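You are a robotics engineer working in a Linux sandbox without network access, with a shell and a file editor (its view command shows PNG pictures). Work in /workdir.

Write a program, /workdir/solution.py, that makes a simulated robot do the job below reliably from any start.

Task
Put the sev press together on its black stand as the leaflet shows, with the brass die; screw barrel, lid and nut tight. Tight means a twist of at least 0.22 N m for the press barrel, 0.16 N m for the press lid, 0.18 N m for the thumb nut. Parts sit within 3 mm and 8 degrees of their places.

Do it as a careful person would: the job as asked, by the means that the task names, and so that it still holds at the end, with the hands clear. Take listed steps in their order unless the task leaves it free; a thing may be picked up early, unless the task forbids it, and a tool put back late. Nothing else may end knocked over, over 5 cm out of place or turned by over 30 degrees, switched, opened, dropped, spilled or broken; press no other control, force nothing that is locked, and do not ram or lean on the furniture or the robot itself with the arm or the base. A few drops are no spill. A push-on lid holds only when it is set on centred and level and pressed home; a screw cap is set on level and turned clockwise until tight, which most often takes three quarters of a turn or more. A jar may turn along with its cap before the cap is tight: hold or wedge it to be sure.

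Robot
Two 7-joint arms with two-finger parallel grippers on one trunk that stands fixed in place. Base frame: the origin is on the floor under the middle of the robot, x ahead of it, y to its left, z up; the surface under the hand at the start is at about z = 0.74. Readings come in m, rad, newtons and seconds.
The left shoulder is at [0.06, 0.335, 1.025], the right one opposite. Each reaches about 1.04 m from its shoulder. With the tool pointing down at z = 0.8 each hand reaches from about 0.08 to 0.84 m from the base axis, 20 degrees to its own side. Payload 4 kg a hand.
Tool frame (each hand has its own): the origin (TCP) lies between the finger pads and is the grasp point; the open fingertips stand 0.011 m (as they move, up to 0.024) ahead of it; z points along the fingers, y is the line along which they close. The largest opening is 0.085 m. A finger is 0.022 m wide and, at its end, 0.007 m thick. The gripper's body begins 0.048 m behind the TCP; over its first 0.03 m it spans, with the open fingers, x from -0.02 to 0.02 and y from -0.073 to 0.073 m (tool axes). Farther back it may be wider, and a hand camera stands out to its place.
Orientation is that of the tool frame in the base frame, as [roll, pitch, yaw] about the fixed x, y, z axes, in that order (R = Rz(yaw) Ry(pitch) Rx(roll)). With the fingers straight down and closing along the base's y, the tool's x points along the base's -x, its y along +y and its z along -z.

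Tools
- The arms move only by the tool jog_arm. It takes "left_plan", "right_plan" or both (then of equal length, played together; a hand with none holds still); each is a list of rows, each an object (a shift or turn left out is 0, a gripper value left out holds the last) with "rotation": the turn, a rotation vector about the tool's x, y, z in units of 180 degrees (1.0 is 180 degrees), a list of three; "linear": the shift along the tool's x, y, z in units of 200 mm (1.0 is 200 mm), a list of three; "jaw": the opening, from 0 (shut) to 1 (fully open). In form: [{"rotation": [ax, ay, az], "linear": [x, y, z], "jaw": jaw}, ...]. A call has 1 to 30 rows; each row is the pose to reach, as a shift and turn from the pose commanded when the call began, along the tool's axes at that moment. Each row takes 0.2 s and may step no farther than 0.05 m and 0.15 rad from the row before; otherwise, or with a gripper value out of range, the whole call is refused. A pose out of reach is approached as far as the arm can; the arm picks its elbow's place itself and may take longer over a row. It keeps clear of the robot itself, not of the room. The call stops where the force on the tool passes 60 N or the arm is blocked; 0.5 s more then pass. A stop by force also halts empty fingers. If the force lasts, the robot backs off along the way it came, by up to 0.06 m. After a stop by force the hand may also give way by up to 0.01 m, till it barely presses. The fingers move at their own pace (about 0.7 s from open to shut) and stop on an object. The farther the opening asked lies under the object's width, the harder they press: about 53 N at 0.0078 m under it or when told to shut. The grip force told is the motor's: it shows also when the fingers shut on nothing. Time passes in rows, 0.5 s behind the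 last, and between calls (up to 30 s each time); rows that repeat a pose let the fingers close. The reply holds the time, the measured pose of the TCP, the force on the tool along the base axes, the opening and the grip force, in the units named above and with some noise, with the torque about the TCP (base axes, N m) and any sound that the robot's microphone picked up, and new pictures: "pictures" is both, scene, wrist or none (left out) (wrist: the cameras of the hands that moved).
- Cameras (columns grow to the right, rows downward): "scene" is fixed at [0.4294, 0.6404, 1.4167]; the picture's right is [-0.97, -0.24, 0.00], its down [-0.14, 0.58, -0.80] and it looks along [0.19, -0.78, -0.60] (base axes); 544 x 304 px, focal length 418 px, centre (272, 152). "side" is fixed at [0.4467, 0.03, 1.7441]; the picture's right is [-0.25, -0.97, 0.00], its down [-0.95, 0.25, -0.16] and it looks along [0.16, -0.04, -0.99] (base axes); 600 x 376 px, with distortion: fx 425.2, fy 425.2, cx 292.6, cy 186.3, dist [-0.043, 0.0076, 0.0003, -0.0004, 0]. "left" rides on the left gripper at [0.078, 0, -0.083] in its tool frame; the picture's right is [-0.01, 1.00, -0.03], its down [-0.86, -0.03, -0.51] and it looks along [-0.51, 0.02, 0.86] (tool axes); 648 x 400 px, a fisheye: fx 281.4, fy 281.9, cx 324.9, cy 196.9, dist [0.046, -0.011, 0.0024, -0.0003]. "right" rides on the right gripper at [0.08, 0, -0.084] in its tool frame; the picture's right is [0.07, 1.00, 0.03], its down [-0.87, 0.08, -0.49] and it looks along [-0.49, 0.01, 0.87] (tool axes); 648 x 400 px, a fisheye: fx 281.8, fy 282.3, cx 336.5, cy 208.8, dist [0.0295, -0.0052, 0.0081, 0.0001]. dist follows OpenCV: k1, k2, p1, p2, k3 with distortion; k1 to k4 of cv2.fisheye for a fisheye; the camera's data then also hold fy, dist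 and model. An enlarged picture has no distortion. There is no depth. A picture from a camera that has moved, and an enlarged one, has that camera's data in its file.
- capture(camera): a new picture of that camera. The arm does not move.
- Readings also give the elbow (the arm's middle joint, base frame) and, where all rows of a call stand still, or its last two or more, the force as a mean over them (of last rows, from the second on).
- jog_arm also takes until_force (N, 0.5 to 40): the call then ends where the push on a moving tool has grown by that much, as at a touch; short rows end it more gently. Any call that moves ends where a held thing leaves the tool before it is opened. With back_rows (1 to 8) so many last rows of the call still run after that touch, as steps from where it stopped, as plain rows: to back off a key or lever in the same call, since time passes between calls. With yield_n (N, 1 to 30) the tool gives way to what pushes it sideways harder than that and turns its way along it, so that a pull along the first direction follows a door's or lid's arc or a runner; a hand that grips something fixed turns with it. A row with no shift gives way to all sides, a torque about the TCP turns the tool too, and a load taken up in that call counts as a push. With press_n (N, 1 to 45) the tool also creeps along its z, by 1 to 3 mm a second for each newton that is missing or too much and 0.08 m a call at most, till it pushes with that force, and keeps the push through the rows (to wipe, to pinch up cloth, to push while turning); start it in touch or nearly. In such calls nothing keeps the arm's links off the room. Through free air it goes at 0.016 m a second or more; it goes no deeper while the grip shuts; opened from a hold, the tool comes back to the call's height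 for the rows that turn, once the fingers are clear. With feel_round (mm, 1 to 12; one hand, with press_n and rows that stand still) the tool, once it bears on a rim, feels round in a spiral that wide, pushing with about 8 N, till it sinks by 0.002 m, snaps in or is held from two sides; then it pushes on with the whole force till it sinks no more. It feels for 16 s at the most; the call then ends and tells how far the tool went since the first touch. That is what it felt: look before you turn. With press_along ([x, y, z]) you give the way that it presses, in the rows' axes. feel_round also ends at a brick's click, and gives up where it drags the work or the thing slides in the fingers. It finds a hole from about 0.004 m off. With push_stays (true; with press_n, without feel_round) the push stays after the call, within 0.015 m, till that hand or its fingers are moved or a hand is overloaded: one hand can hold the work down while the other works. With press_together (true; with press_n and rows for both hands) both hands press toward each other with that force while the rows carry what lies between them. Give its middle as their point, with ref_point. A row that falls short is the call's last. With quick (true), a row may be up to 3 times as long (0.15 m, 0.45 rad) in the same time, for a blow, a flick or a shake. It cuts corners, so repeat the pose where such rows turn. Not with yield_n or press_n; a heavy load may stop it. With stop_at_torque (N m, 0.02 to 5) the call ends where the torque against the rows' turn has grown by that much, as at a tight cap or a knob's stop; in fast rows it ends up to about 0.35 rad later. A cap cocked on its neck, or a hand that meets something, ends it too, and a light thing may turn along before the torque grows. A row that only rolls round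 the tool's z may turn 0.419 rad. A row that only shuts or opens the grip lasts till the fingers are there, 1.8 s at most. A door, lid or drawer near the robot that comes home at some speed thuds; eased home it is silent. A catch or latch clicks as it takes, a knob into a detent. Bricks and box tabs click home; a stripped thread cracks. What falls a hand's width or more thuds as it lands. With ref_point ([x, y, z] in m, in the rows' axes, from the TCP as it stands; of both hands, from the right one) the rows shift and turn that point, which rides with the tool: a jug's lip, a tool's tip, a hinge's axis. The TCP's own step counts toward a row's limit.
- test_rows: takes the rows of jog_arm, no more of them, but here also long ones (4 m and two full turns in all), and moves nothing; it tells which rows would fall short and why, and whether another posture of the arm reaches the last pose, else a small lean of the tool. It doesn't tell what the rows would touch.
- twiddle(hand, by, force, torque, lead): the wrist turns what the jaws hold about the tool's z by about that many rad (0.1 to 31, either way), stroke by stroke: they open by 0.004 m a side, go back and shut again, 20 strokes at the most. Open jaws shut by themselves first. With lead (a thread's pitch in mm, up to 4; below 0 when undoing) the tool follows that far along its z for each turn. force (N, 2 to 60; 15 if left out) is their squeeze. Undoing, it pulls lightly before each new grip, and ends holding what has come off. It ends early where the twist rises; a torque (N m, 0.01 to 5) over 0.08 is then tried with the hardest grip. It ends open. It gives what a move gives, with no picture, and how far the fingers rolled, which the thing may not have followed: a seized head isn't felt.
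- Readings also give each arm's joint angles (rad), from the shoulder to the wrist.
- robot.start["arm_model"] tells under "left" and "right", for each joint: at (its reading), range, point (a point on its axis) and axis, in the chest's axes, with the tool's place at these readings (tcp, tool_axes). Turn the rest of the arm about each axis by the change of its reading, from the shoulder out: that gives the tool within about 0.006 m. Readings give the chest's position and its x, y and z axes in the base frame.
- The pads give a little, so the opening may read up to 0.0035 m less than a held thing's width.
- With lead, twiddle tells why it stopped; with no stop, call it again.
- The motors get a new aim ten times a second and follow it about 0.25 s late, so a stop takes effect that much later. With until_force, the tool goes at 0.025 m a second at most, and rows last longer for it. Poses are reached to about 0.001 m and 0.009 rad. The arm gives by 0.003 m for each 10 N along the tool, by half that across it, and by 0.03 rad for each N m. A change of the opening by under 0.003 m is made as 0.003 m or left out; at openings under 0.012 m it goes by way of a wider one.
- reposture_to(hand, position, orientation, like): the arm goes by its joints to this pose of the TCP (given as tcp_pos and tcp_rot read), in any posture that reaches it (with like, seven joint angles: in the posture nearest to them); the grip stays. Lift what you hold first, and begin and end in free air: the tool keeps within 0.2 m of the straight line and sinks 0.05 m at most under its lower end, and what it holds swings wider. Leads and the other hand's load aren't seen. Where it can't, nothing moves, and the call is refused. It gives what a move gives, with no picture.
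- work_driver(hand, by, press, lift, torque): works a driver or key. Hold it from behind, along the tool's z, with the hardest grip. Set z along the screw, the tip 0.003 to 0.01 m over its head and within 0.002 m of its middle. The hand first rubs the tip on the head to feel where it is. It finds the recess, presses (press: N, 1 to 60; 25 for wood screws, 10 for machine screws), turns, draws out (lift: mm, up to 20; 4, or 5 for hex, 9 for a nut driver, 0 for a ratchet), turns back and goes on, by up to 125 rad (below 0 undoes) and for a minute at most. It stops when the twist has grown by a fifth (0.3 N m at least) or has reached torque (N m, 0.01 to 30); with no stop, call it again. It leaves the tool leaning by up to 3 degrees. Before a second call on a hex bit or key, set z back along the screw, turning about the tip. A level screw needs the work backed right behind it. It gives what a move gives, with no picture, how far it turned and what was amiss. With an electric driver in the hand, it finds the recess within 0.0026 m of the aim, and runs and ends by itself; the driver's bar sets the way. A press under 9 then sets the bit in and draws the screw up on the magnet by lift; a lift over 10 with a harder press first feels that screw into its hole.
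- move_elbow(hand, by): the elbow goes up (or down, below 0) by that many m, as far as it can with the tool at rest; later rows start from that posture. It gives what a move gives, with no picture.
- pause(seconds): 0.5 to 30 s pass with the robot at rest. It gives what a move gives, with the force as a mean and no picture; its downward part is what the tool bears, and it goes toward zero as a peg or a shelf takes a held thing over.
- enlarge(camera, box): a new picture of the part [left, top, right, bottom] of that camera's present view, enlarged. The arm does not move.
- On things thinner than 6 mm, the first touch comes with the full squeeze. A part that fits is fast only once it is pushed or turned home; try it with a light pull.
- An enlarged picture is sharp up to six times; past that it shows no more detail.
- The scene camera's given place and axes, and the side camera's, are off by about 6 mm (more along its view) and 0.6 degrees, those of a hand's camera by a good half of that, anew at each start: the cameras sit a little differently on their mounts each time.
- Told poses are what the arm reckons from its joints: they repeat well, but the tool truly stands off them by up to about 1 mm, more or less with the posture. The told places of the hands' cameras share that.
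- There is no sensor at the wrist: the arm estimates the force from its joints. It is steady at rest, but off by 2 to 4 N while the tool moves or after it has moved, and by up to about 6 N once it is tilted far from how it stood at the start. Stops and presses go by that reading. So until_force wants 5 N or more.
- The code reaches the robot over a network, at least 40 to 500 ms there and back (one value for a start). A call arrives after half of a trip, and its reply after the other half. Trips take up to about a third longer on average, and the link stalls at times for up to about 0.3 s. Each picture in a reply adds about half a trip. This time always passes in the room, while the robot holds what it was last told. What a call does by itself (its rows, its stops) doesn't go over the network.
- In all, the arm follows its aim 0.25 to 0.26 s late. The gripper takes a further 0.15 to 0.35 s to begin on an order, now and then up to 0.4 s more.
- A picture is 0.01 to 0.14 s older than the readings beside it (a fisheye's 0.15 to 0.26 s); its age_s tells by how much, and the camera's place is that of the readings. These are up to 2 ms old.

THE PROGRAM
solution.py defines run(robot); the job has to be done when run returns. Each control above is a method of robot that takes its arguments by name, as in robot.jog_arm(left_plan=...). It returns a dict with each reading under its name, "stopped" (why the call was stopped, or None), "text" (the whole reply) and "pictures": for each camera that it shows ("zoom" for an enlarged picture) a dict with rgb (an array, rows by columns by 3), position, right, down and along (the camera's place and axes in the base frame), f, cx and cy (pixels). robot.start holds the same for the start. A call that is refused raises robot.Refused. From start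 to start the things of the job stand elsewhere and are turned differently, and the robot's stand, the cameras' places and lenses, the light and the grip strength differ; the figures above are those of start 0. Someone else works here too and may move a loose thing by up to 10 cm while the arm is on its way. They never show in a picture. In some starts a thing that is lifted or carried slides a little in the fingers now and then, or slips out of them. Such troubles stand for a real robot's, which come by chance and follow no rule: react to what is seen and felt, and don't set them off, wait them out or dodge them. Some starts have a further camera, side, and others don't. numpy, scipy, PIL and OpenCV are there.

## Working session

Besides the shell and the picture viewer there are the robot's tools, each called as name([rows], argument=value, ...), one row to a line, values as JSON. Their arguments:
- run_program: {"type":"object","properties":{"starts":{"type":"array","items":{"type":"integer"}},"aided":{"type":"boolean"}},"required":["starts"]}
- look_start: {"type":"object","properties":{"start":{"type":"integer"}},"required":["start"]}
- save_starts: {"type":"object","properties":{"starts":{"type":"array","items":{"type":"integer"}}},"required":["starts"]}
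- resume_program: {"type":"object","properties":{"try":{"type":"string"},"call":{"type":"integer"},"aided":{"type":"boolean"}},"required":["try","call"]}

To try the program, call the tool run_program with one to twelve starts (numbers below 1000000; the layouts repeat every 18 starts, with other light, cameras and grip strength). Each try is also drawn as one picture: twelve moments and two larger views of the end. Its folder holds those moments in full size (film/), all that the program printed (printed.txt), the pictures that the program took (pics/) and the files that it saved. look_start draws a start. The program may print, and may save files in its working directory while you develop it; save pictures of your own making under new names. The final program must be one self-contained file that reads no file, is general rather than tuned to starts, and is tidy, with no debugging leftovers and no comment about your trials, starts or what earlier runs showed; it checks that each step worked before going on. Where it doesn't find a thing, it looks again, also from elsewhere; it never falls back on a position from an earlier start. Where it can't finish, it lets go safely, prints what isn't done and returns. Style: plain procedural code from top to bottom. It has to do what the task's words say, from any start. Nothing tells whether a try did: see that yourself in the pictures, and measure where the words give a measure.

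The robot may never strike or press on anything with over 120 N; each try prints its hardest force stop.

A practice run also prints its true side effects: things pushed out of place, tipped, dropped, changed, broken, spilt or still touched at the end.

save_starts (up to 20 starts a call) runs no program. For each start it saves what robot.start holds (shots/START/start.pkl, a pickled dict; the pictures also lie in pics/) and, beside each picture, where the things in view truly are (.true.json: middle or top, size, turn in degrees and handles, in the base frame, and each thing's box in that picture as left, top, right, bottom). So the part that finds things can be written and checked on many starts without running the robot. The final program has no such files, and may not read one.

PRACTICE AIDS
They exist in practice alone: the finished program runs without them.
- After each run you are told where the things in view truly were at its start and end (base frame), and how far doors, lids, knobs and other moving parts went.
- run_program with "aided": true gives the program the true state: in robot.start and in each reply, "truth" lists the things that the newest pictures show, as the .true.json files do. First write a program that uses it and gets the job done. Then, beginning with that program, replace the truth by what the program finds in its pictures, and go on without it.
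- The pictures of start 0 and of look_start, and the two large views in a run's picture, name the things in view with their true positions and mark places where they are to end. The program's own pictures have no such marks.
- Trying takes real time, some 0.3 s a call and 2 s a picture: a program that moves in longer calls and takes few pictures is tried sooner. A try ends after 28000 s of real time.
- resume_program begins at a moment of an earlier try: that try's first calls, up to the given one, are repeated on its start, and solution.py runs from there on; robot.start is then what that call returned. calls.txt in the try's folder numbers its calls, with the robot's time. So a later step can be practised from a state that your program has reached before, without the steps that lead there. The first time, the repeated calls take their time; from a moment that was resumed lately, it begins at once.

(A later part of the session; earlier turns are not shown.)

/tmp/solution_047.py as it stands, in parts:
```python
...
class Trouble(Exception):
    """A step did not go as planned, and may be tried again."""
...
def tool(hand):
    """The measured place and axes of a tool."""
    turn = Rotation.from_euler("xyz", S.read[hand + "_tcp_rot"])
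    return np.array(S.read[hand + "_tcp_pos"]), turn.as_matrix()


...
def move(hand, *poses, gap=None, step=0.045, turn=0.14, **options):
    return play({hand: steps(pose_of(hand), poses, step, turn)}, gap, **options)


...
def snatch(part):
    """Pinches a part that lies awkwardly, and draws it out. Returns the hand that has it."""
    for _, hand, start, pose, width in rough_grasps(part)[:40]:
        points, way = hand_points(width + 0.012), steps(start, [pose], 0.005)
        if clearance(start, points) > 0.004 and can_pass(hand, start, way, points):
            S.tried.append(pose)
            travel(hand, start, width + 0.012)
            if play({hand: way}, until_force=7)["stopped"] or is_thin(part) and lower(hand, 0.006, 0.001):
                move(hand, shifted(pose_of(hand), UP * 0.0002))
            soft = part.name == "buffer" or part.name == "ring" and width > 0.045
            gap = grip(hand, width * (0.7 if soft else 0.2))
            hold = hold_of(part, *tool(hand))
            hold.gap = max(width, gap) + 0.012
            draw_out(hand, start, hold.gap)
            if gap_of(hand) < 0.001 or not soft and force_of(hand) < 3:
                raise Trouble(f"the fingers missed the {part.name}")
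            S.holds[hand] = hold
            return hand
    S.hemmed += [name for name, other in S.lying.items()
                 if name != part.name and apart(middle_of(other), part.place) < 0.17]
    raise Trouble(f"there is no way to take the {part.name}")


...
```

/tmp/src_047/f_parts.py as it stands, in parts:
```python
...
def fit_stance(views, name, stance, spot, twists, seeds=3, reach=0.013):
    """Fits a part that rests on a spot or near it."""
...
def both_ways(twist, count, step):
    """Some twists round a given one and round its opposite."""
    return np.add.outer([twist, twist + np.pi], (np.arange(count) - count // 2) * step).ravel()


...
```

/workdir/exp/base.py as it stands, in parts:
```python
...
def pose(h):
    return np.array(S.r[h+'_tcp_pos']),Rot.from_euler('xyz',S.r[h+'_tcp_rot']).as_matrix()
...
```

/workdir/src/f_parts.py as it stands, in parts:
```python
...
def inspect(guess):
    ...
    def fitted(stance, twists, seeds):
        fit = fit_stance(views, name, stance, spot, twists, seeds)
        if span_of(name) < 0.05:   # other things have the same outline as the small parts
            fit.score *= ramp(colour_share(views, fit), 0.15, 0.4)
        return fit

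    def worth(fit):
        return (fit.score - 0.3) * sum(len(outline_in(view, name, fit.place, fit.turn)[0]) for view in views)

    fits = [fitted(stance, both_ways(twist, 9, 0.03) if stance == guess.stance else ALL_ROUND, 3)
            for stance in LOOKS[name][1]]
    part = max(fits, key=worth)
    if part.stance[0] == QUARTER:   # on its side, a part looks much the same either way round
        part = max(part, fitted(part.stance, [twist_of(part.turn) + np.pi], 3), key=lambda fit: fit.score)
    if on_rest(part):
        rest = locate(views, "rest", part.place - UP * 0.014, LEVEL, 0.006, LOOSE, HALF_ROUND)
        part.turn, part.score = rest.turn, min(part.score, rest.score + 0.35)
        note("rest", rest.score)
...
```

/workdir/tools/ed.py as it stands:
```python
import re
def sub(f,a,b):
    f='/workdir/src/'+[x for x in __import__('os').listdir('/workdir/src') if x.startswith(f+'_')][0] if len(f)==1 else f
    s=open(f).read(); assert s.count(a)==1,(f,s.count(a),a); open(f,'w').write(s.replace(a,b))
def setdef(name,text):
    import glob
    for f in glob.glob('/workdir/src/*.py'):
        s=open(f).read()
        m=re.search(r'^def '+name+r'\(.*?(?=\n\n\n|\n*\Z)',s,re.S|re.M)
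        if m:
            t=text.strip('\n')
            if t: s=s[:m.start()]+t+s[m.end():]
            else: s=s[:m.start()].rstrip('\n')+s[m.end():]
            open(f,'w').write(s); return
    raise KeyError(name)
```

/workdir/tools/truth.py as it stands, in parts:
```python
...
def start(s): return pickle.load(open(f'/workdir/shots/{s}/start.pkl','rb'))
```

```bash
cd /workdir && cat > /tmp/e.py <<'EOF'
exec(open('/workdir/tools/ed.py').read())
sub('f','''        fit = fit_stance(views, name, stance, spot, twists, seeds)
''','''        fit = fit_stance(views, name, stance, spot, twists, seeds, max(0.013, max(stance[2:]) / 5))
''')
sub('f','both_ways(twist, 9, 0.03) if stance == guess.stance','both_ways(twist, 21, 0.03) if stance == guess.stance')
EOF
python /tmp/e.py; cat > solution.py <<'EOF'
import numpy as np
def run(robot):
    def show(tag,r):
        print(tag,r.get('stopped'),*[(h,r[h+'_tcp_pos'],r[h+'_tcp_rot'],r[h+'_ft_force'],r[h+'_finger_gap'],r[h+'_grip_force']) for h in H])
    H=[min(('left','right'),key=lambda h:robot.start[h+'_tcp_pos'][2])]; h=H[0]
    show('start',robot.start); print(robot.start[h+'_joint angles'])
    show('still',robot.jog_arm(**{h+'_plan':[{}]},pictures='both'))
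    for k in range(6): show(k,robot.jog_arm(**{h+'_plan':[{'linear':[0,0,-.01]}]}))
EOF
```

```text
(no output)
```

resume_program(try="047_start236", call=227)

```text
start 236: the program ran to its end; ended at 598 s after 7 calls; force stops 0; side effects: none; picture: runs/049_start236/film.png
truly, at the start (base frame, m): fine sev die middle [0.74, -0.181, 0.737], turned 146.0 degrees; sealing ring middle [0.698, 0.182, 0.736], turned -151.0 degrees; press plunger middle [0.551, -0.311, 0.81], turned 2.0 degrees; rubber buffer middle [0.434, -0.136, 0.739], turned 80.0 degrees; press handle middle [0.665, -0.124, 0.741], turned 107.0 degrees; steel washer middle [0.735, -0.295, 0.747], turned -39.0 degrees; press barrel middle [0.803, 0.268, 0.76], turned -5.0 degrees; press lid middle [0.591, -0.117, 0.741], turned -108.0 degrees; thumb nut middle [0.517, -0.001, 0.738], turned 20.0 degrees; star die middle [0.59, 0.172, 0.737], turned -111.0 degrees; ribbon die middle [0.582, 0.311, 0.737], turned -53.0 degrees; wide spacer middle [0.588, 0.388, 0.744], turned -94.0 degrees; washer rest middle [0.735, -0.295, 0.739], turned -39.0 degrees; narrow spacer middle [0.649, 0.441, 0.738], turned -117.0 degrees
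truly, at the end (base frame, m): fine sev die middle [0.678, 0.03, 0.816], turned 176.0 degrees; sealing ring middle [0.678, 0.031, 0.818], turned -127.0 degrees; press plunger middle [0.551, -0.311, 0.81], turned 2.0 degrees; rubber buffer middle [0.434, -0.136, 0.739], turned 80.0 degrees; press handle middle [0.665, -0.124, 0.741], turned 107.0 degrees; steel washer middle [0.735, -0.295, 0.747], turned -39.0 degrees; press barrel middle [0.322, 0.064, 0.76], turned -12.0 degrees; press lid middle [0.591, -0.117, 0.741], turned -108.0 degrees; thumb nut middle [0.517, -0.001, 0.738], turned 20.0 degrees; star die middle [0.59, 0.172, 0.737], turned -111.0 degrees; ribbon die middle [0.582, 0.311, 0.737], turned -53.0 degrees; washer rest middle [0.735, -0.295, 0.739], turned -39.0 degrees; wide spacer middle [0.588, 0.388, 0.744], turned -94.0 degrees
start None ('left', [0.3074, 0.0616, 0.792], [-3.14, 0.201, -1.681], [0.1, 2.4, -1.1], 0.0623, 0.4)
[0.752, 0.651, -0.265, 1.97, 0.438, 0.744, 0.349]
still None ('left', [0.3072, 0.0616, 0.7921], [-3.14, 0.201, -1.681], [0.2, 2.4, -1.0], 0.0623, 0.1)
0 None ('left', [0.3073, 0.0616, 0.7942], [-3.14, 0.201, -1.681], [0.1, 2.5, -1.1], 0.0623, 0.0)
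1 None ('left', [0.3063, 0.0616, 0.7961], [-3.14, 0.201, -1.681], [1.1, 2.6, -1.2], 0.0623, 0.0)
2 None ('left', [0.3062, 0.0607, 0.7984], [-3.14, 0.202, -1.683], [1.5, 2.2, -1.1], 0.0623, 0.1)
3 None ('left', [0.3061, 0.0607, 0.7996], [-3.14, 0.2, -1.681], [1.8, 1.9, -1.0], 0.0623, 0.1)
4 None ('left', [0.3063, 0.0601, 0.802], [-3.14, 0.2, -1.681], [1.1, 1.9, -0.6], 0.0623, 0.1)
5 None ('left', [0.3065, 0.0591, 0.8042], [-3.14, 0.2, -1.681], [1.1, 2.4, -1.2], 0.0623, 0.1)
```

```bash
cd /workdir && for f in runs/0[34]*/log.txt; do awk -v f=$(basename $(dirname $f)) '$4=="snatch"{n=$5} $4=="at"{a=$0; getline; g=$0; getline; if (a ~ /True/) print f, n, substr(a,index(a," at ")), "|", substr(g,index(g,"gap")), "|", substr($0,16,50)}' $f; done; grep -h -B1 -A40 "set down barrel" runs/0[34]*/log.txt | grep -E "set down barrel|inspect barrel" | sed 's/^c[0-9]* v[0-9]* t[0-9]* //' | cut -c1-90 | head -50
```

```text
set down barrel [0.45 0.11 0.79 -1.69 0.3 0]
inspect barrel [0.7977 0.0714] 1.625 [0.4508 0.122 0.7607] -1.691
set down barrel [0.39 0.18 0.8 -1.57 -0.42 0]
inspect barrel [0.857 0.0793] 1.625 [0.4019 0.2066 0.7634] -1.617 0.8397
set down barrel [0.46 -0.2 0.79 -1.68 0.8 0]
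inspect barrel [0.7823 0.104] 1.625 [0.46 -0.2072 0.7639] -1.688 0.5487
set down barrel [0.42 0.22 0.79 -1.55 -0.71 0]
inspect barrel [0.7478 0.0701] 1.625 [0.4165 0.205 0.7627] 1.588 0.9989
set down barrel [0.45 0.1 0.79 -1.71 0.3 0]
inspect barrel [0.7109 0.073] 1.625 [0.445 0.1212 0.7591] -1.699 0.9866
set down barrel [0.43 0.13 0.79 1.59 0.2 0]
inspect barrel [0.6495 0.0478] 1.625 [0.4293 0.1748 0.7627] 1.594 0.8047
inspect barrel [0.6734 0.1028] 1.625 [0.6171 0.1623 0.7627] 1.603 0.503
set down barrel [0.44 0.15 0.8 -1.55 -0.59 0]
inspect barrel [0.8236 0.0624] 1.625 [0.4371 0.1982 0.7777] -1.558 0.9581
inspect barrel [0.1752 0.8285] 0 [0.5838 0.1033 0.8078] 0.0003 0.673
set down barrel [0.42 0.18 0.8 -1.55 -0.6 0]
inspect barrel [0.8467 0.0907] 1.625 [0.4331 0.2118 0.7627] -1.633 1
set down barrel [0.45 0.1 0.79 -1.7 0.31 0]
inspect barrel [0.4332 0.0995] 1.625 [0.4594 0.1211 0.7605] -1.645 0.7226
set down barrel [0.5 0.25 0.79 -1.46 0.8 0]
inspect barrel [0.6387 0.0646] 1.625 [0.5033 0.2165 0.7626] 1.681 0.9982
set down barrel [0.44 0.13 0.8 -1.74 0.39 0]
inspect barrel [0.6428 0.0342] 1.625 [0.4407 0.1059 0.7684] 1.405 0.9789
set down barrel [0.44 0.15 0.79 -1.6 -0.8 0]
inspect barrel [0.7339 0.0707] 1.625 [0.4351 0.174 0.7682] -1.579 0.9732
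set down barrel [0.48 0.1 0.8 -1.68 -0.71 0]
inspect barrel [0.7885 0.0763] 1.625 [0.4802 0.1227 0.7632] -1.71 0.9529
inspect barrel [0.5697 0.0579] 1.625 [0.5634 0.0297 0.7622] -0.3451 0.7695
set down barrel [0.45 0.1 0.79 -1.7 0.31 0]
inspect barrel [0.8587 0.1052] 1.625 [0.4529 0.1212 0.7599] -1.696 0.997
set down barrel [0.45 0.1 0.79 -1.7 0.3 0]
inspect barrel [0.6955 0.0815] 1.625 [0.4531 0.1233 0.7597] -1.687 0.9944
```

```bash
cd /workdir && cat > /tmp/e.py <<'EOF'
exec(open('/workdir/tools/ed.py').read())
sub('h','''            soft = part.name == "buffer" or part.name == "ring" and width > 0.045
''','''            if np.linalg.norm(tool(hand)[0] - pose[:3]) > 0.015:
                move(hand, start, step=0.01)
                raise Trouble(f"the fingers met something on their way to the {part.name}")
            soft = part.name == "buffer" or part.name == "ring" and width > 0.045
''')
EOF
python /tmp/e.py; python tools/final.py && diff /tmp/solution_047.py solution.py; grep -h " at \[" runs/0[34]*/log.txt | sed 's/.*at //' | tr '\n' ';' | cut -c1-1500
```

```text
attrs never read set()
lines 2014 longest 120 over 130: 0 over 120: 0
1097c1097
<         fit = fit_stance(views, name, stance, spot, twists, seeds)
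---
>         fit = fit_stance(views, name, stance, spot, twists, seeds, max(0.013, max(stance[2:]) / 5))
1105c1105
<     fits = [fitted(stance, both_ways(twist, 9, 0.03) if stance == guess.stance else ALL_ROUND, 3)
---
>     fits = [fitted(stance, both_ways(twist, 21, 0.03) if stance == guess.stance else ALL_ROUND, 3)
1567a1568,1570
>             if np.linalg.norm(tool(hand)[0] - pose[:3]) > 0.015:
>                 move(hand, start, step=0.01)
>                 raise Trouble(f"the fingers met something on their way to the {part.name}")
[-0.063 0.1963 0.1356] False;[-0.2784 0.7572 0.5557] False;[0.5609 0.5814 -0.3705] False;[1.1 -1.27 2.63] False;[0.2962 -0.0657 -0.3632] False;[-0.1522 0.5639 -0.1872] False;[0.1161 0.4464 -0.1502] False;[-1.73 0.12 5] False;[-0.3693 -0.5891 -0.0424] False;[0.4963 0.0901 -0.5356] False;[0.1628 -0.0105 -0.659] False;[-0.2092 -0.2394 -0.042] False;[-0.0096 -0.7867 0.6532] False;[1.24 0.15 0.14] False;[0.41 -1.42 4.43] False;[-0.0669 0.2129 -0.1435] False;[-0.0368 -0.3896 -0.0541] False;[0.3569 0.0028 0.3096] False;[0.1076 0.1566 0.755] False;[-0.7945 0.3959 -0.5407] False;[0.0605 0.5593 -0.8055] False;[0.7896 -0.5842 -0.2281] False;[0.0926 0.0838 -0.2885] False;[0.1766 0.0671 -0.1976] False;[-0.2041 -0.8244 -0.0578] False;[0.0169 -0.1185 -0.1009] False;[0.4414 0.4424 -0.0421] False;[-0.1342 -0.1399 0.0361] False;[1.8 -0.12 -1.25] False;[0.7834 0.3728 0.0225] False;[-0.3234 -0.1364 0.2907] False;[0.1593 -0.0655 0.4254] False;[0.2309 -0.2495 0.0977] False;[0.3477 -0.388 -0.5944] False;[-0.2298 0.5329 -0.5941] False;[0.7324 0.4656 0.1312] False;[-0.4845 -0.5826 -0.7545] False;[1.022 0.3443 0.2567] False;[-0.7705 0.0373 -0.1625] False;[-1.15 -0.3771 0.4567] False;[-0.0155 0.1709 -0.8824] False;[-0.4867 -0.3138 -0.2201] False;[-0.818 -0.7408 -0.5017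] False;[0.2886 0.0216 -0.4839] False;[0.1015 -0.2403 -0.2617] False;[-0.6473 -0.3959 -0.2227] False;[-0.1632 0.0984 -0.4374] False;[-0.2284 -0.5991 -0.324] False;[-0.1149 0.2944 -0.1223] False;[0.2141 -0.8614 0.4436] False;[0.084 0.1351 
```

run_program(starts=[240,241,242,243,244,245,246,247,248,249])

```text
start 240: the program ran to its end; ended at 1641 s after 846 calls; force stops 0; side effects: none; picture: runs/050_start240/film.png
truly, at the start (base frame, m): fine sev die middle [0.737, 0.245, 0.74], turned -48.0 degrees; sealing ring middle [0.534, -0.135, 0.738], turned 152.0 degrees; press plunger middle [0.738, -0.172, 0.812], turned -11.0 degrees; rubber buffer middle [0.53, -0.032, 0.741], turned -2.0 degrees; press handle middle [0.67, -0.068, 0.743], turned 22.0 degrees; steel washer middle [0.774, -0.053, 0.749], turned -72.0 degrees; press barrel middle [0.68, 0.398, 0.763], turned 22.0 degrees; press lid middle [0.553, 0.09, 0.743], turned 66.0 degrees; thumb nut middle [0.681, -0.19, 0.74], turned 142.0 degrees; ribbon die middle [0.541, 0.318, 0.74], turned -62.0 degrees; star die middle [0.623, 0.242, 0.74], turned -52.0 degrees; wide spacer middle [0.599, 0.487, 0.746], turned -126.0 degrees; end collar middle [0.554, 0.521, 0.738], turned -102.0 degrees
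truly, at the end (base frame, m): fine sev die middle [0.703, 0.055, 0.819], turned -62.0 degrees; sealing ring middle [0.702, 0.055, 0.82], turned -137.0 degrees; press plunger middle [0.702, 0.055, 0.902], turned -96.0 degrees; rubber buffer middle [0.702, 0.055, 0.937], turned 36.0 degrees; press handle middle [0.702, 0.055, 0.958], turned -86.0 degrees; steel washer middle [0.702, 0.055, 0.968], turned -84.0 degrees; press barrel middle [0.702, 0.055, 0.865], turned 5.0 degrees; press lid middle [0.702, 0.055, 0.921], turned -101.0 degrees; thumb nut middle [0.702, 0.055, 0.975], turned -3.0 degrees; ribbon die middle [0.541, 0.318, 0.74], turned -62.0 degrees; wide spacer middle [0.599, 0.487, 0.746], turned -126.0 degrees; star die middle [0.623, 0.242, 0.74], turned -52.0 degrees; end collar middle [0.554, 0.521, 0.738], turned -102.0 degrees; narrow spacer middle [0.66, 0.485, 0.74], turned -89.0 degrees; narrow spacer middle [0.626, 0.551, 0.74], turned -77.0 degrees; end collar middle [0.546, 0.642, 0.738], turned -80.0 degrees
The press is together, with barrel, lid and nut tight.

start 241: the program ran to its end; ended at 1583 s after 767 calls; force stops 0; side effects: none; picture: runs/050_start241/film.png
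truly, at the start (base frame, m): fine sev die middle [0.558, -0.214, 0.747], turned -175.0 degrees; sealing ring middle [0.399, 0.075, 0.746], turned 171.0 degrees; press plunger middle [0.465, -0.066, 0.82], turned 119.0 degrees; rubber buffer middle [0.486, 0.05, 0.749], turned 119.0 degrees; press handle middle [0.55, 0.144, 0.751], turned -177.0 degrees; steel washer middle [0.559, -0.313, 0.757], turned -76.0 degrees; press barrel middle [0.776, 0.289, 0.77], turned -69.0 degrees; press lid middle [0.696, 0.11, 0.751], turned 148.0 degrees; thumb nut middle [0.695, -0.18, 0.748], turned 121.0 degrees; star die middle [0.558, 0.258, 0.747], turned -82.0 degrees; ribbon die middle [0.505, 0.318, 0.747], turned -57.0 degrees; washer rest middle [0.555, -0.315, 0.749], turned -60.0 degrees; wide spacer middle [0.527, 0.397, 0.754], turned -96.0 degrees; narrow spacer middle [0.574, 0.427, 0.748], turned -42.0 degrees
truly, at the end (base frame, m): fine sev die middle [0.643, 0.001, 0.826], turned -177.0 degrees; sealing ring middle [0.642, 0.0, 0.828], turned 179.0 degrees; press plunger middle [0.641, 0.001, 0.91], turned -8.0 degrees; rubber buffer middle [0.642, 0.001, 0.944], turned 103.0 degrees; press handle middle [0.641, 0.001, 0.966], turned 92.0 degrees; steel washer middle [0.641, 0.001, 0.976], turned -74.0 degrees; press barrel middle [0.642, 0.001, 0.872], turned -154.0 degrees; press lid middle [0.642, 0.001, 0.928], turned 25.0 degrees; thumb nut middle [0.641, 0.001, 0.983], turned 120.0 degrees; ribbon die middle [0.505, 0.318, 0.747], turned -57.0 degrees; washer rest middle [0.555, -0.315, 0.749], turned -60.0 degrees; wide spacer middle [0.527, 0.397, 0.754], turned -96.0 degrees; star die middle [0.558, 0.258, 0.747], turned -82.0 degrees;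 narrow spacer middle [0.574, 0.427, 0.748], turned -42.0 degrees; narrow spacer middle [0.62, 0.456, 0.748], turned -138.0 degrees; end collar middle [0.526, 0.52, 0.746], turned -99.0 degrees
the die is no longer where it was; trying again
The press is together, with barrel, lid and nut tight.

start 242: the program ran to its end; ended at 1819 s after 865 calls; force stops 0; side effects: none; picture: runs/050_start242/film.png
truly, at the start (base frame, m): fine sev die middle [0.704, -0.218, 0.755], turned 145.0 degrees; sealing ring middle [0.611, -0.258, 0.753], turned 158.0 degrees; press plunger middle [0.604, -0.348, 0.827], turned -134.0 degrees; rubber buffer middle [0.491, 0.071, 0.756], turned -123.0 degrees; press handle middle [0.753, -0.158, 0.758], turned -68.0 degrees; steel washer middle [0.623, -0.121, 0.764], turned 78.0 degrees; press barrel middle [0.753, 0.34, 0.778], turned -148.0 degrees; press lid middle [0.571, 0.02, 0.758], turned 81.0 degrees; thumb nut middle [0.633, 0.108, 0.755], turned -171.0 degrees; ribbon die middle [0.565, 0.283, 0.755], turned -94.0 degrees; star die middle [0.645, 0.169, 0.755], turned -28.0 degrees; washer rest middle [0.626, -0.122, 0.756], turned -90.0 degrees; wide spacer middle [0.634, 0.374, 0.761], turned -75.0 degrees; narrow spacer middle [0.699, 0.384, 0.755], turned -49.0 degrees; end collar middle [0.59, 0.481, 0.753], turned -131.0 degrees
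truly, at the end (base frame, m): fine sev die middle [0.744, 0.011, 0.834], turned 162.0 degrees; sealing ring middle [0.744, 0.011, 0.835], turned -174.0 degrees; press plunger middle [0.743, 0.012, 0.917], turned 173.0 degrees; rubber buffer middle [0.743, 0.012, 0.952], turned -171.0 degrees; press handle middle [0.743, 0.012, 0.973], turned -88.0 degrees; steel washer middle [0.742, 0.012, 0.983], turned 94.0 degrees; press barrel middle [0.743, 0.012, 0.88], turned -42.0 degrees; press lid middle [0.743, 0.012, 0.936], turned -127.0 degrees; thumb nut middle [0.743, 0.012, 0.99], turned 123.0 degrees; ribbon die middle [0.565, 0.283, 0.755], turned -94.0 degrees; wide spacer middle [0.634, 0.374, 0.761], turned -75.0 degrees; end collar middle [0.59, 0.481, 0.753], turned -131.0 degrees; washer rest middle [0.626, -0.122, 0.756], turned -90.0 degrees; star die middle [0.645, 0.169, 0.755], turned -28.0 degrees; narrow spacer middle [0.699, 0.384, 0.755], turned -49.0 degrees; end collar middle [0.581, 0.546, 0.753], turned -92.0 degrees
The press is together, with barrel, lid and nut tight.

start 243: the program ran to its end; ended at 1623 s after 826 calls; force stops 0; side effects: none; picture: runs/050_start243/film.png
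truly, at the start (base frame, m): fine sev die middle [0.535, 0.027, 0.741], turned -29.0 degrees; sealing ring middle [0.551, 0.105, 0.739], turned -134.0 degrees; press plunger middle [0.531, -0.229, 0.813], turned -27.0 degrees; rubber buffer middle [0.604, -0.125, 0.742], turned -72.0 degrees; press handle middle [0.698, -0.271, 0.744], turned 147.0 degrees; steel washer middle [0.487, -0.363, 0.75], turned 140.0 degrees; press barrel middle [0.749, 0.254, 0.764], turned 66.0 degrees; press lid middle [0.782, 0.118, 0.744], turned 161.0 degrees; thumb nut middle [0.627, 0.18, 0.741], turned 124.0 degrees; star die middle [0.557, 0.255, 0.741], turned -87.0 degrees; ribbon die middle [0.615, 0.343, 0.741], turned -106.0 degrees; wide spacer middle [0.55, 0.462, 0.747], turned -138.0 degrees; narrow spacer middle [0.652, 0.443, 0.741], turned -103.0 degrees; washer rest middle [0.491, -0.363, 0.742], turned -61.0 degrees; knurled nut middle [0.72, 0.461, 0.741], turned -127.0 degrees
truly, at the end (base frame, m): fine sev die middle [0.676, 0.055, 0.82], turned -34.0 degrees; sealing ring middle [0.676, 0.056, 0.821], turned -122.0 degrees; press plunger middle [0.676, 0.056, 0.903], turned -12.0 degrees; rubber buffer middle [0.676, 0.056, 0.938], turned -82.0 degrees; press handle middle [0.676, 0.056, 0.959], turned -92.0 degrees; steel washer middle [0.676, 0.057, 0.969], turned -132.0 degrees; press barrel middle [0.676, 0.056, 0.865], turned -85.0 degrees; press lid middle [0.676, 0.056, 0.922], turned -11.0 degrees; thumb nut middle [0.676, 0.056, 0.976], turned 102.0 degrees; wide spacer middle [0.55, 0.462, 0.747], turned -138.0 degrees; washer rest middle [0.489, -0.362, 0.742], turned -47.0 degrees; star die middle [0.557, 0.255, 0.741], turned -87.0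 degrees; ribbon die middle [0.615, 0.343, 0.741], turned -106.0 degrees; narrow spacer middle [0.652, 0.443, 0.741], turned -103.0 degrees; end collar middle [0.559, 0.569, 0.739], turned -138.0 degrees; narrow spacer middle [0.62, 0.553, 0.741], turned -37.0 degrees
the fingers did not close on the washer; trying again
The press is together, with barrel, lid and nut tight.

start 244: the program ran to its end; ended at 1612 s after 821 calls; force stops 0; side effects: none; picture: runs/050_start244/film.png
truly, at the start (base frame, m): fine sev die middle [0.702, 0.356, 0.75], turned 172.0 degrees; sealing ring middle [0.618, 0.11, 0.748], turned -4.0 degrees; press plunger middle [0.557, -0.208, 0.822], turned 21.0 degrees; rubber buffer middle [0.56, -0.055, 0.751], turned 133.0 degrees; press handle middle [0.496, 0.177, 0.753], turned 47.0 degrees; steel washer middle [0.75, 0.209, 0.759], turned 75.0 degrees; press barrel middle [0.749, -0.088, 0.773], turned -56.0 degrees; press lid middle [0.632, -0.051, 0.753], turned 119.0 degrees; thumb nut middle [0.502, -0.133, 0.75], turned 150.0 degrees; star die middle [0.627, 0.212, 0.75], turned -148.0 degrees; ribbon die middle [0.591, 0.296, 0.75], turned -63.0 degrees; washer rest middle [0.753, 0.206, 0.751], turned -83.0 degrees; wide spacer middle [0.581, 0.483, 0.756], turned -144.0 degrees; narrow spacer middle [0.716, 0.446, 0.75], turned -43.0 degrees
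truly, at the end (base frame, m): fine sev die middle [0.702, 0.058, 0.829], turned 124.0 degrees; sealing ring middle [0.701, 0.059, 0.83], turned -23.0 degrees; press plunger middle [0.701, 0.058, 0.912], turned -103.0 degrees; rubber buffer middle [0.701, 0.058, 0.947], turned 160.0 degrees; press handle middle [0.701, 0.058, 0.968], turned -93.0 degrees; steel washer middle [0.7, 0.059, 0.978], turned 49.0 degrees; press barrel middle [0.701, 0.059, 0.874], turned -31.0 degrees; press lid middle [0.701, 0.059, 0.931], turned -69.0 degrees; thumb nut middle [0.701, 0.058, 0.985], turned -97.0 degrees; ribbon die middle [0.591, 0.296, 0.75], turned -63.0 degrees; wide spacer middle [0.581, 0.483, 0.756], turned -144.0 degrees; star die middle [0.627, 0.212, 0.75], turned -148.0 degrees; narrow spacer middle [0.656, 0.5, 0.75], turned -61.0 degrees; end collar middle [0.582, 0.578, 0.748], turned -102.0 degrees; narrow spacer middle [0.716, 0.446, 0.75], turned -43.0 degrees; end collar middle [0.64, 0.577, 0.748], turned -110.0 degrees
a part has slipped out of the fingers; trying again
The press is together, with barrel, lid and nut tight.

start 245: the program ran to its end; ended at 1382 s after 698 calls; force stops 0; side effects: none; picture: runs/050_start245/film.png
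truly, at the start (base frame, m): fine sev die middle [0.532, 0.142, 0.745], turned 167.0 degrees; sealing ring middle [0.507, -0.026, 0.743], turned -33.0 degrees; press plunger middle [0.73, -0.269, 0.817], turned 140.0 degrees; rubber buffer middle [0.63, -0.136, 0.746], turned -38.0 degrees; press handle middle [0.716, -0.13, 0.748], turned 79.0 degrees; steel washer middle [0.752, 0.417, 0.754], turned 71.0 degrees; press barrel middle [0.665, 0.282, 0.768], turned -75.0 degrees; press lid middle [0.538, -0.267, 0.748], turned -68.0 degrees; thumb nut middle [0.796, 0.232, 0.745], turned -20.0 degrees; star die middle [0.568, 0.259, 0.745], turned -136.0 degrees; ribbon die middle [0.525, 0.424, 0.745], turned -95.0 degrees
truly, at the end (base frame, m): fine sev die middle [0.686, 0.095, 0.824], turned -168.0 degrees; sealing ring middle [0.686, 0.095, 0.825], turned -1.0 degrees; press plunger middle [0.687, 0.096, 0.907], turned -93.0 degrees; rubber buffer middle [0.687, 0.096, 0.942], turned -19.0 degrees; press handle middle [0.687, 0.096, 0.963], turned 96.0 degrees; steel washer middle [0.686, 0.096, 0.973], turned 75.0 degrees; press barrel middle [0.687, 0.095, 0.869], turned -69.0 degrees; press lid middle [0.687, 0.095, 0.926], turned -165.0 degrees; thumb nut middle [0.687, 0.096, 0.98], turned -28.0 degrees; ribbon die middle [0.525, 0.424, 0.745], turned -95.0 degrees; wide spacer middle [0.565, 0.518, 0.751], turned -99.0 degrees; star die middle [0.568, 0.259, 0.745], turned -136.0 degrees; end collar middle [0.481, 0.548, 0.743], turned -65.0 degrees; narrow spacer middle [0.64, 0.453, 0.745], turned -88.0 degrees; narrow spacer middle [0.637, 0.555, 0.745], turned -89.0 degrees; knurled nut middle [0.687, 0.482, 0.745], turned -71.0 degrees
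The press is together, with barrel, lid and nut tight.

start 246: the program ran to its end; ended at 1879 s after 878 calls; force stops 0; side effects: none; picture: runs/050_start246/film.png
truly, at the start (base frame, m): fine sev die middle [0.717, 0.271, 0.744], turned 98.0 degrees; sealing ring middle [0.631, 0.378, 0.742], turned 163.0 degrees; press plunger middle [0.615, -0.027, 0.816], turned 165.0 degrees; rubber buffer middle [0.524, 0.19, 0.745], turned 99.0 degrees; press handle middle [0.471, 0.028, 0.747], turned 171.0 degrees; steel washer middle [0.39, 0.174, 0.753], turned -83.0 degrees; press barrel middle [0.74, 0.09, 0.767], turned 83.0 degrees; press lid middle [0.442, -0.031, 0.747], turned -105.0 degrees; thumb nut middle [0.769, -0.052, 0.744], turned 45.0 degrees; star die middle [0.487, 0.296, 0.744], turned -103.0 degrees; washer rest middle [0.39, 0.174, 0.745], turned -83.0 degrees; ribbon die middle [0.569, 0.443, 0.744], turned -107.0 degrees; wide spacer middle [0.519, 0.554, 0.75], turned -146.0 degrees; narrow spacer middle [0.615, 0.513, 0.744], turned -59.0 degrees; end collar middle [0.512, 0.612, 0.742], turned -122.0 degrees; narrow spacer middle [0.621, 0.579, 0.744], turned -87.0 degrees
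truly, at the end (base frame, m): fine sev die middle [0.647, 0.111, 0.823], turned 84.0 degrees; sealing ring middle [0.647, 0.112, 0.824], turned 148.0 degrees; press plunger middle [0.646, 0.112, 0.906], turned 77.0 degrees; rubber buffer middle [0.646, 0.111, 0.941], turned 95.0 degrees; press handle middle [0.646, 0.112, 0.962], turned 87.0 degrees; steel washer middle [0.646, 0.112, 0.972], turned -60.0 degrees; press barrel middle [0.646, 0.112, 0.868], turned -172.0 degrees; press lid middle [0.646, 0.112, 0.925], turned 27.0 degrees; thumb nut middle [0.646, 0.112, 0.979], turned -30.0 degrees; star die middle [0.487, 0.296, 0.744], turned -103.0 degrees; ribbon die middle [0.569, 0.443, 0.744], turned -107.0 degrees; wide spacer middle [0.519, 0.554, 0.75], turned -146.0 degrees; narrow spacer middle [0.615, 0.513, 0.744], turned -59.0 degrees; end collar middle [0.512, 0.612, 0.742], turned -122.0 degrees; narrow spacer middle [0.621, 0.579, 0.744], turned -87.0 degrees; washer rest middle [0.39, 0.174, 0.745], turned -83.0 degrees
a part has slipped out of the fingers; trying again
a part has slipped out of the fingers; trying again
a part has slipped out of the fingers; trying again
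The press is together, with barrel, lid and nut tight.

start 247: the program ran to its end; ended at 1700 s after 847 calls; force stops 0; side effects: none; picture: runs/050_start247/film.png
truly, at the start (base frame, m): fine sev die middle [0.639, 0.427, 0.741], turned 179.0 degrees; sealing ring middle [0.771, 0.222, 0.739], turned -163.0 degrees; press plunger middle [0.671, -0.201, 0.813], turned 112.0 degrees; rubber buffer middle [0.456, 0.081, 0.742], turned -95.0 degrees; press handle middle [0.76, -0.058, 0.744], turned -69.0 degrees; steel washer middle [0.479, -0.059, 0.75], turned -125.0 degrees; press barrel middle [0.628, 0.199, 0.764], turned 9.0 degrees; press lid middle [0.639, -0.023, 0.744], turned 29.0 degrees; thumb nut middle [0.646, -0.146, 0.741], turned 57.0 degrees; washer rest middle [0.481, -0.06, 0.742], turned -136.0 degrees; star die middle [0.523, 0.281, 0.741], turned -72.0 degrees; ribbon die middle [0.584, 0.342, 0.741], turned -102.0 degrees; wide spacer middle [0.508, 0.459, 0.747], turned -38.0 degrees; narrow spacer middle [0.569, 0.494, 0.741], turned -53.0 degrees; end collar middle [0.516, 0.554, 0.739], turned -104.0 degrees; narrow spacer middle [0.586, 0.549, 0.741], turned -39.0 degrees
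truly, at the end (base frame, m): fine sev die middle [0.673, 0.082, 0.82], turned -83.0 degrees; sealing ring middle [0.672, 0.082, 0.821], turned 126.0 degrees; press plunger middle [0.671, 0.083, 0.903], turned -6.0 degrees; rubber buffer middle [0.672, 0.083, 0.938], turned -142.0 degrees; press handle middle [0.671, 0.083, 0.959], turned -86.0 degrees; steel washer middle [0.672, 0.084, 0.969], turned -57.0 degrees; press barrel middle [0.672, 0.083, 0.865], turned 83.0 degrees; press lid middle [0.672, 0.083, 0.922], turned 136.0 degrees; thumb nut middle [0.671, 0.083, 0.976], turned -97.0 degrees; wide spacer middle [0.508, 0.459, 0.747], turned -38.0 degrees; star die middle [0.523, 0.281, 0.741], turned -72.0 degrees; ribbon die middle [0.584, 0.342, 0.741], turned -102.0 degrees; washer rest middle [0.481, -0.06, 0.742], turned -136.0 degrees; narrow spacer middle [0.569, 0.494, 0.741], turned -53.0 degrees; end collar middle [0.516, 0.554, 0.739], turned -104.0 degrees; narrow spacer middle [0.586, 0.549, 0.741], turned -39.0 degrees
a part has slipped out of the fingers; trying again
a part has slipped out of the fingers; trying again
The press is together, with barrel, lid and nut tight.

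start 248: the program ran to its end; ended at 1933 s after 645 calls; force stops 0; side effects: none; picture: runs/050_start248/film.png
truly, at the start (base frame, m): fine sev die middle [0.662, 0.099, 0.74], turned -148.0 degrees; sealing ring middle [0.741, -0.191, 0.738], turned -67.0 degrees; press plunger middle [0.564, -0.359, 0.812], turned 56.0 degrees; rubber buffer middle [0.62, -0.164, 0.741], turned 56.0 degrees; press handle middle [0.524, -0.151, 0.743], turned 127.0 degrees; steel washer middle [0.464, 0.068, 0.749], turned -117.0 degrees; press barrel middle [0.894, 0.169, 0.763], turned 91.0 degrees; press lid middle [0.64, -0.272, 0.743], turned -9.0 degrees; thumb nut middle [0.739, -0.081, 0.74], turned -10.0 degrees; star die middle [0.55, 0.145, 0.74], turned -78.0 degrees; ribbon die middle [0.563, 0.277, 0.74], turned -109.0 degrees; washer rest middle [0.464, 0.068, 0.741], turned -118.0 degrees; wide spacer middle [0.605, 0.337, 0.746], turned -81.0 degrees; narrow spacer middle [0.638, 0.388, 0.74], turned -95.0 degrees; end collar middle [0.593, 0.426, 0.738], turned -71.0 degrees; narrow spacer middle [0.722, 0.377, 0.74], turned -104.0 degrees
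truly, at the end (base frame, m): fine sev die middle [0.665, -0.048, 0.819], turned -159.0 degrees; sealing ring middle [0.664, -0.047, 0.82], turned -78.0 degrees; press plunger middle [0.564, -0.359, 0.812], turned 56.0 degrees; rubber buffer middle [0.62, -0.164, 0.741], turned 56.0 degrees; press handle middle [0.524, -0.151, 0.743], turned 127.0 degrees; steel washer middle [0.464, 0.068, 0.749], turned -117.0 degrees; press barrel middle [0.953, 0.125, 0.763], turned 162.0 degrees; press lid middle [0.64, -0.272, 0.743], turned -9.0 degrees; thumb nut middle [0.768, -0.01, 0.74], turned -10.0 degrees; ribbon die middle [0.563, 0.277, 0.74], turned -109.0 degrees; star die middle [0.55, 0.145, 0.74], turned -78.0 degrees; wide spacer middle [0.605, 0.337, 0.746], turned -81.0 degrees; washer rest middle [0.464, 0.068, 0.741], turned -118.0 degrees; narrow spacer middle [0.638, 0.388, 0.74], turned -95.0 degrees; end collar middle [0.593, 0.426, 0.738], turned -71.0 degrees; end collar middle [0.547, 0.496, 0.738], turned -143.0 degrees
the nut is no longer where it was; trying again
a part has slipped out of the fingers; trying again
a part has slipped out of the fingers; trying again
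there is no way to take the barrel; trying again
there is no way to take the barrel; trying again
there is no way to take the barrel; trying again
there is no way to take the barrel; trying again
there is no way to take the barrel; trying again
there is no way to take the barrel; trying again
there is no way to take the barrel; trying again
there is no way to take the barrel; trying again
there is no way to take the barrel; trying again
there is no way to take the barrel; trying again
there is no way to take the barrel; trying again
there is no way to take the barrel; trying again
there is no way to take the barrel; trying again
Not done: barrel, plunger, lid, buffer, handle, washer, nut (there is no way to take the barrel).

start 249: the program ran to its end; ended at 1841 s after 771 calls; force stops 0; side effects: none; picture: runs/050_start249/film.png
truly, at the start (base frame, m): fine sev die middle [0.687, -0.19, 0.744], turned 6.0 degrees; sealing ring middle [0.786, 0.074, 0.743], turned -44.0 degrees; press plunger middle [0.598, -0.113, 0.817], turned 1.0 degrees; rubber buffer middle [0.513, -0.158, 0.746], turned -76.0 degrees; press handle middle [0.474, 0.05, 0.748], turned 123.0 degrees; steel washer middle [0.786, -0.185, 0.754], turned -73.0 degrees; press barrel middle [0.756, 0.21, 0.768], turned -133.0 degrees; press lid middle [0.656, 0.238, 0.748], turned -112.0 degrees; thumb nut middle [0.675, 0.096, 0.745], turned -37.0 degrees; ribbon die middle [0.536, 0.297, 0.744], turned -113.0 degrees; star die middle [0.583, 0.202, 0.744], turned -92.0 degrees
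truly, at the end (base frame, m): fine sev die middle [0.673, -0.016, 0.823], turned 16.0 degrees; sealing ring middle [0.674, -0.016, 0.825], turned -111.0 degrees; press plunger middle [0.674, -0.016, 0.907], turned -98.0 degrees; rubber buffer middle [0.673, -0.016, 0.942], turned -108.0 degrees; press handle middle [0.674, -0.016, 0.963], turned 92.0 degrees; steel washer middle [0.674, -0.016, 0.973], turned -56.0 degrees; press barrel middle [0.673, -0.016, 0.869], turned 12.0 degrees; press lid middle [0.673, -0.016, 0.926], turned 46.0 degrees; thumb nut middle [0.674, -0.016, 0.98], turned -141.0 degrees; ribbon die middle [0.536, 0.297, 0.744], turned -113.0 degrees; star die middle [0.583, 0.202, 0.744], turned -92.0 degrees; wide spacer middle [0.565, 0.427, 0.751], turned -45.0 degrees; narrow spacer middle [0.633, 0.356, 0.745], turned -43.0 degrees; end collar middle [0.533, 0.487, 0.743], turned -144.0 degrees; narrow spacer middle [0.621, 0.504, 0.745], turned -48.0 degrees; knurled nut middle [0.729, 0.362, 0.744], turned -96.0 degrees
a part has slipped out of the fingers; trying again
The press is together, with barrel, lid and nut tight.
```

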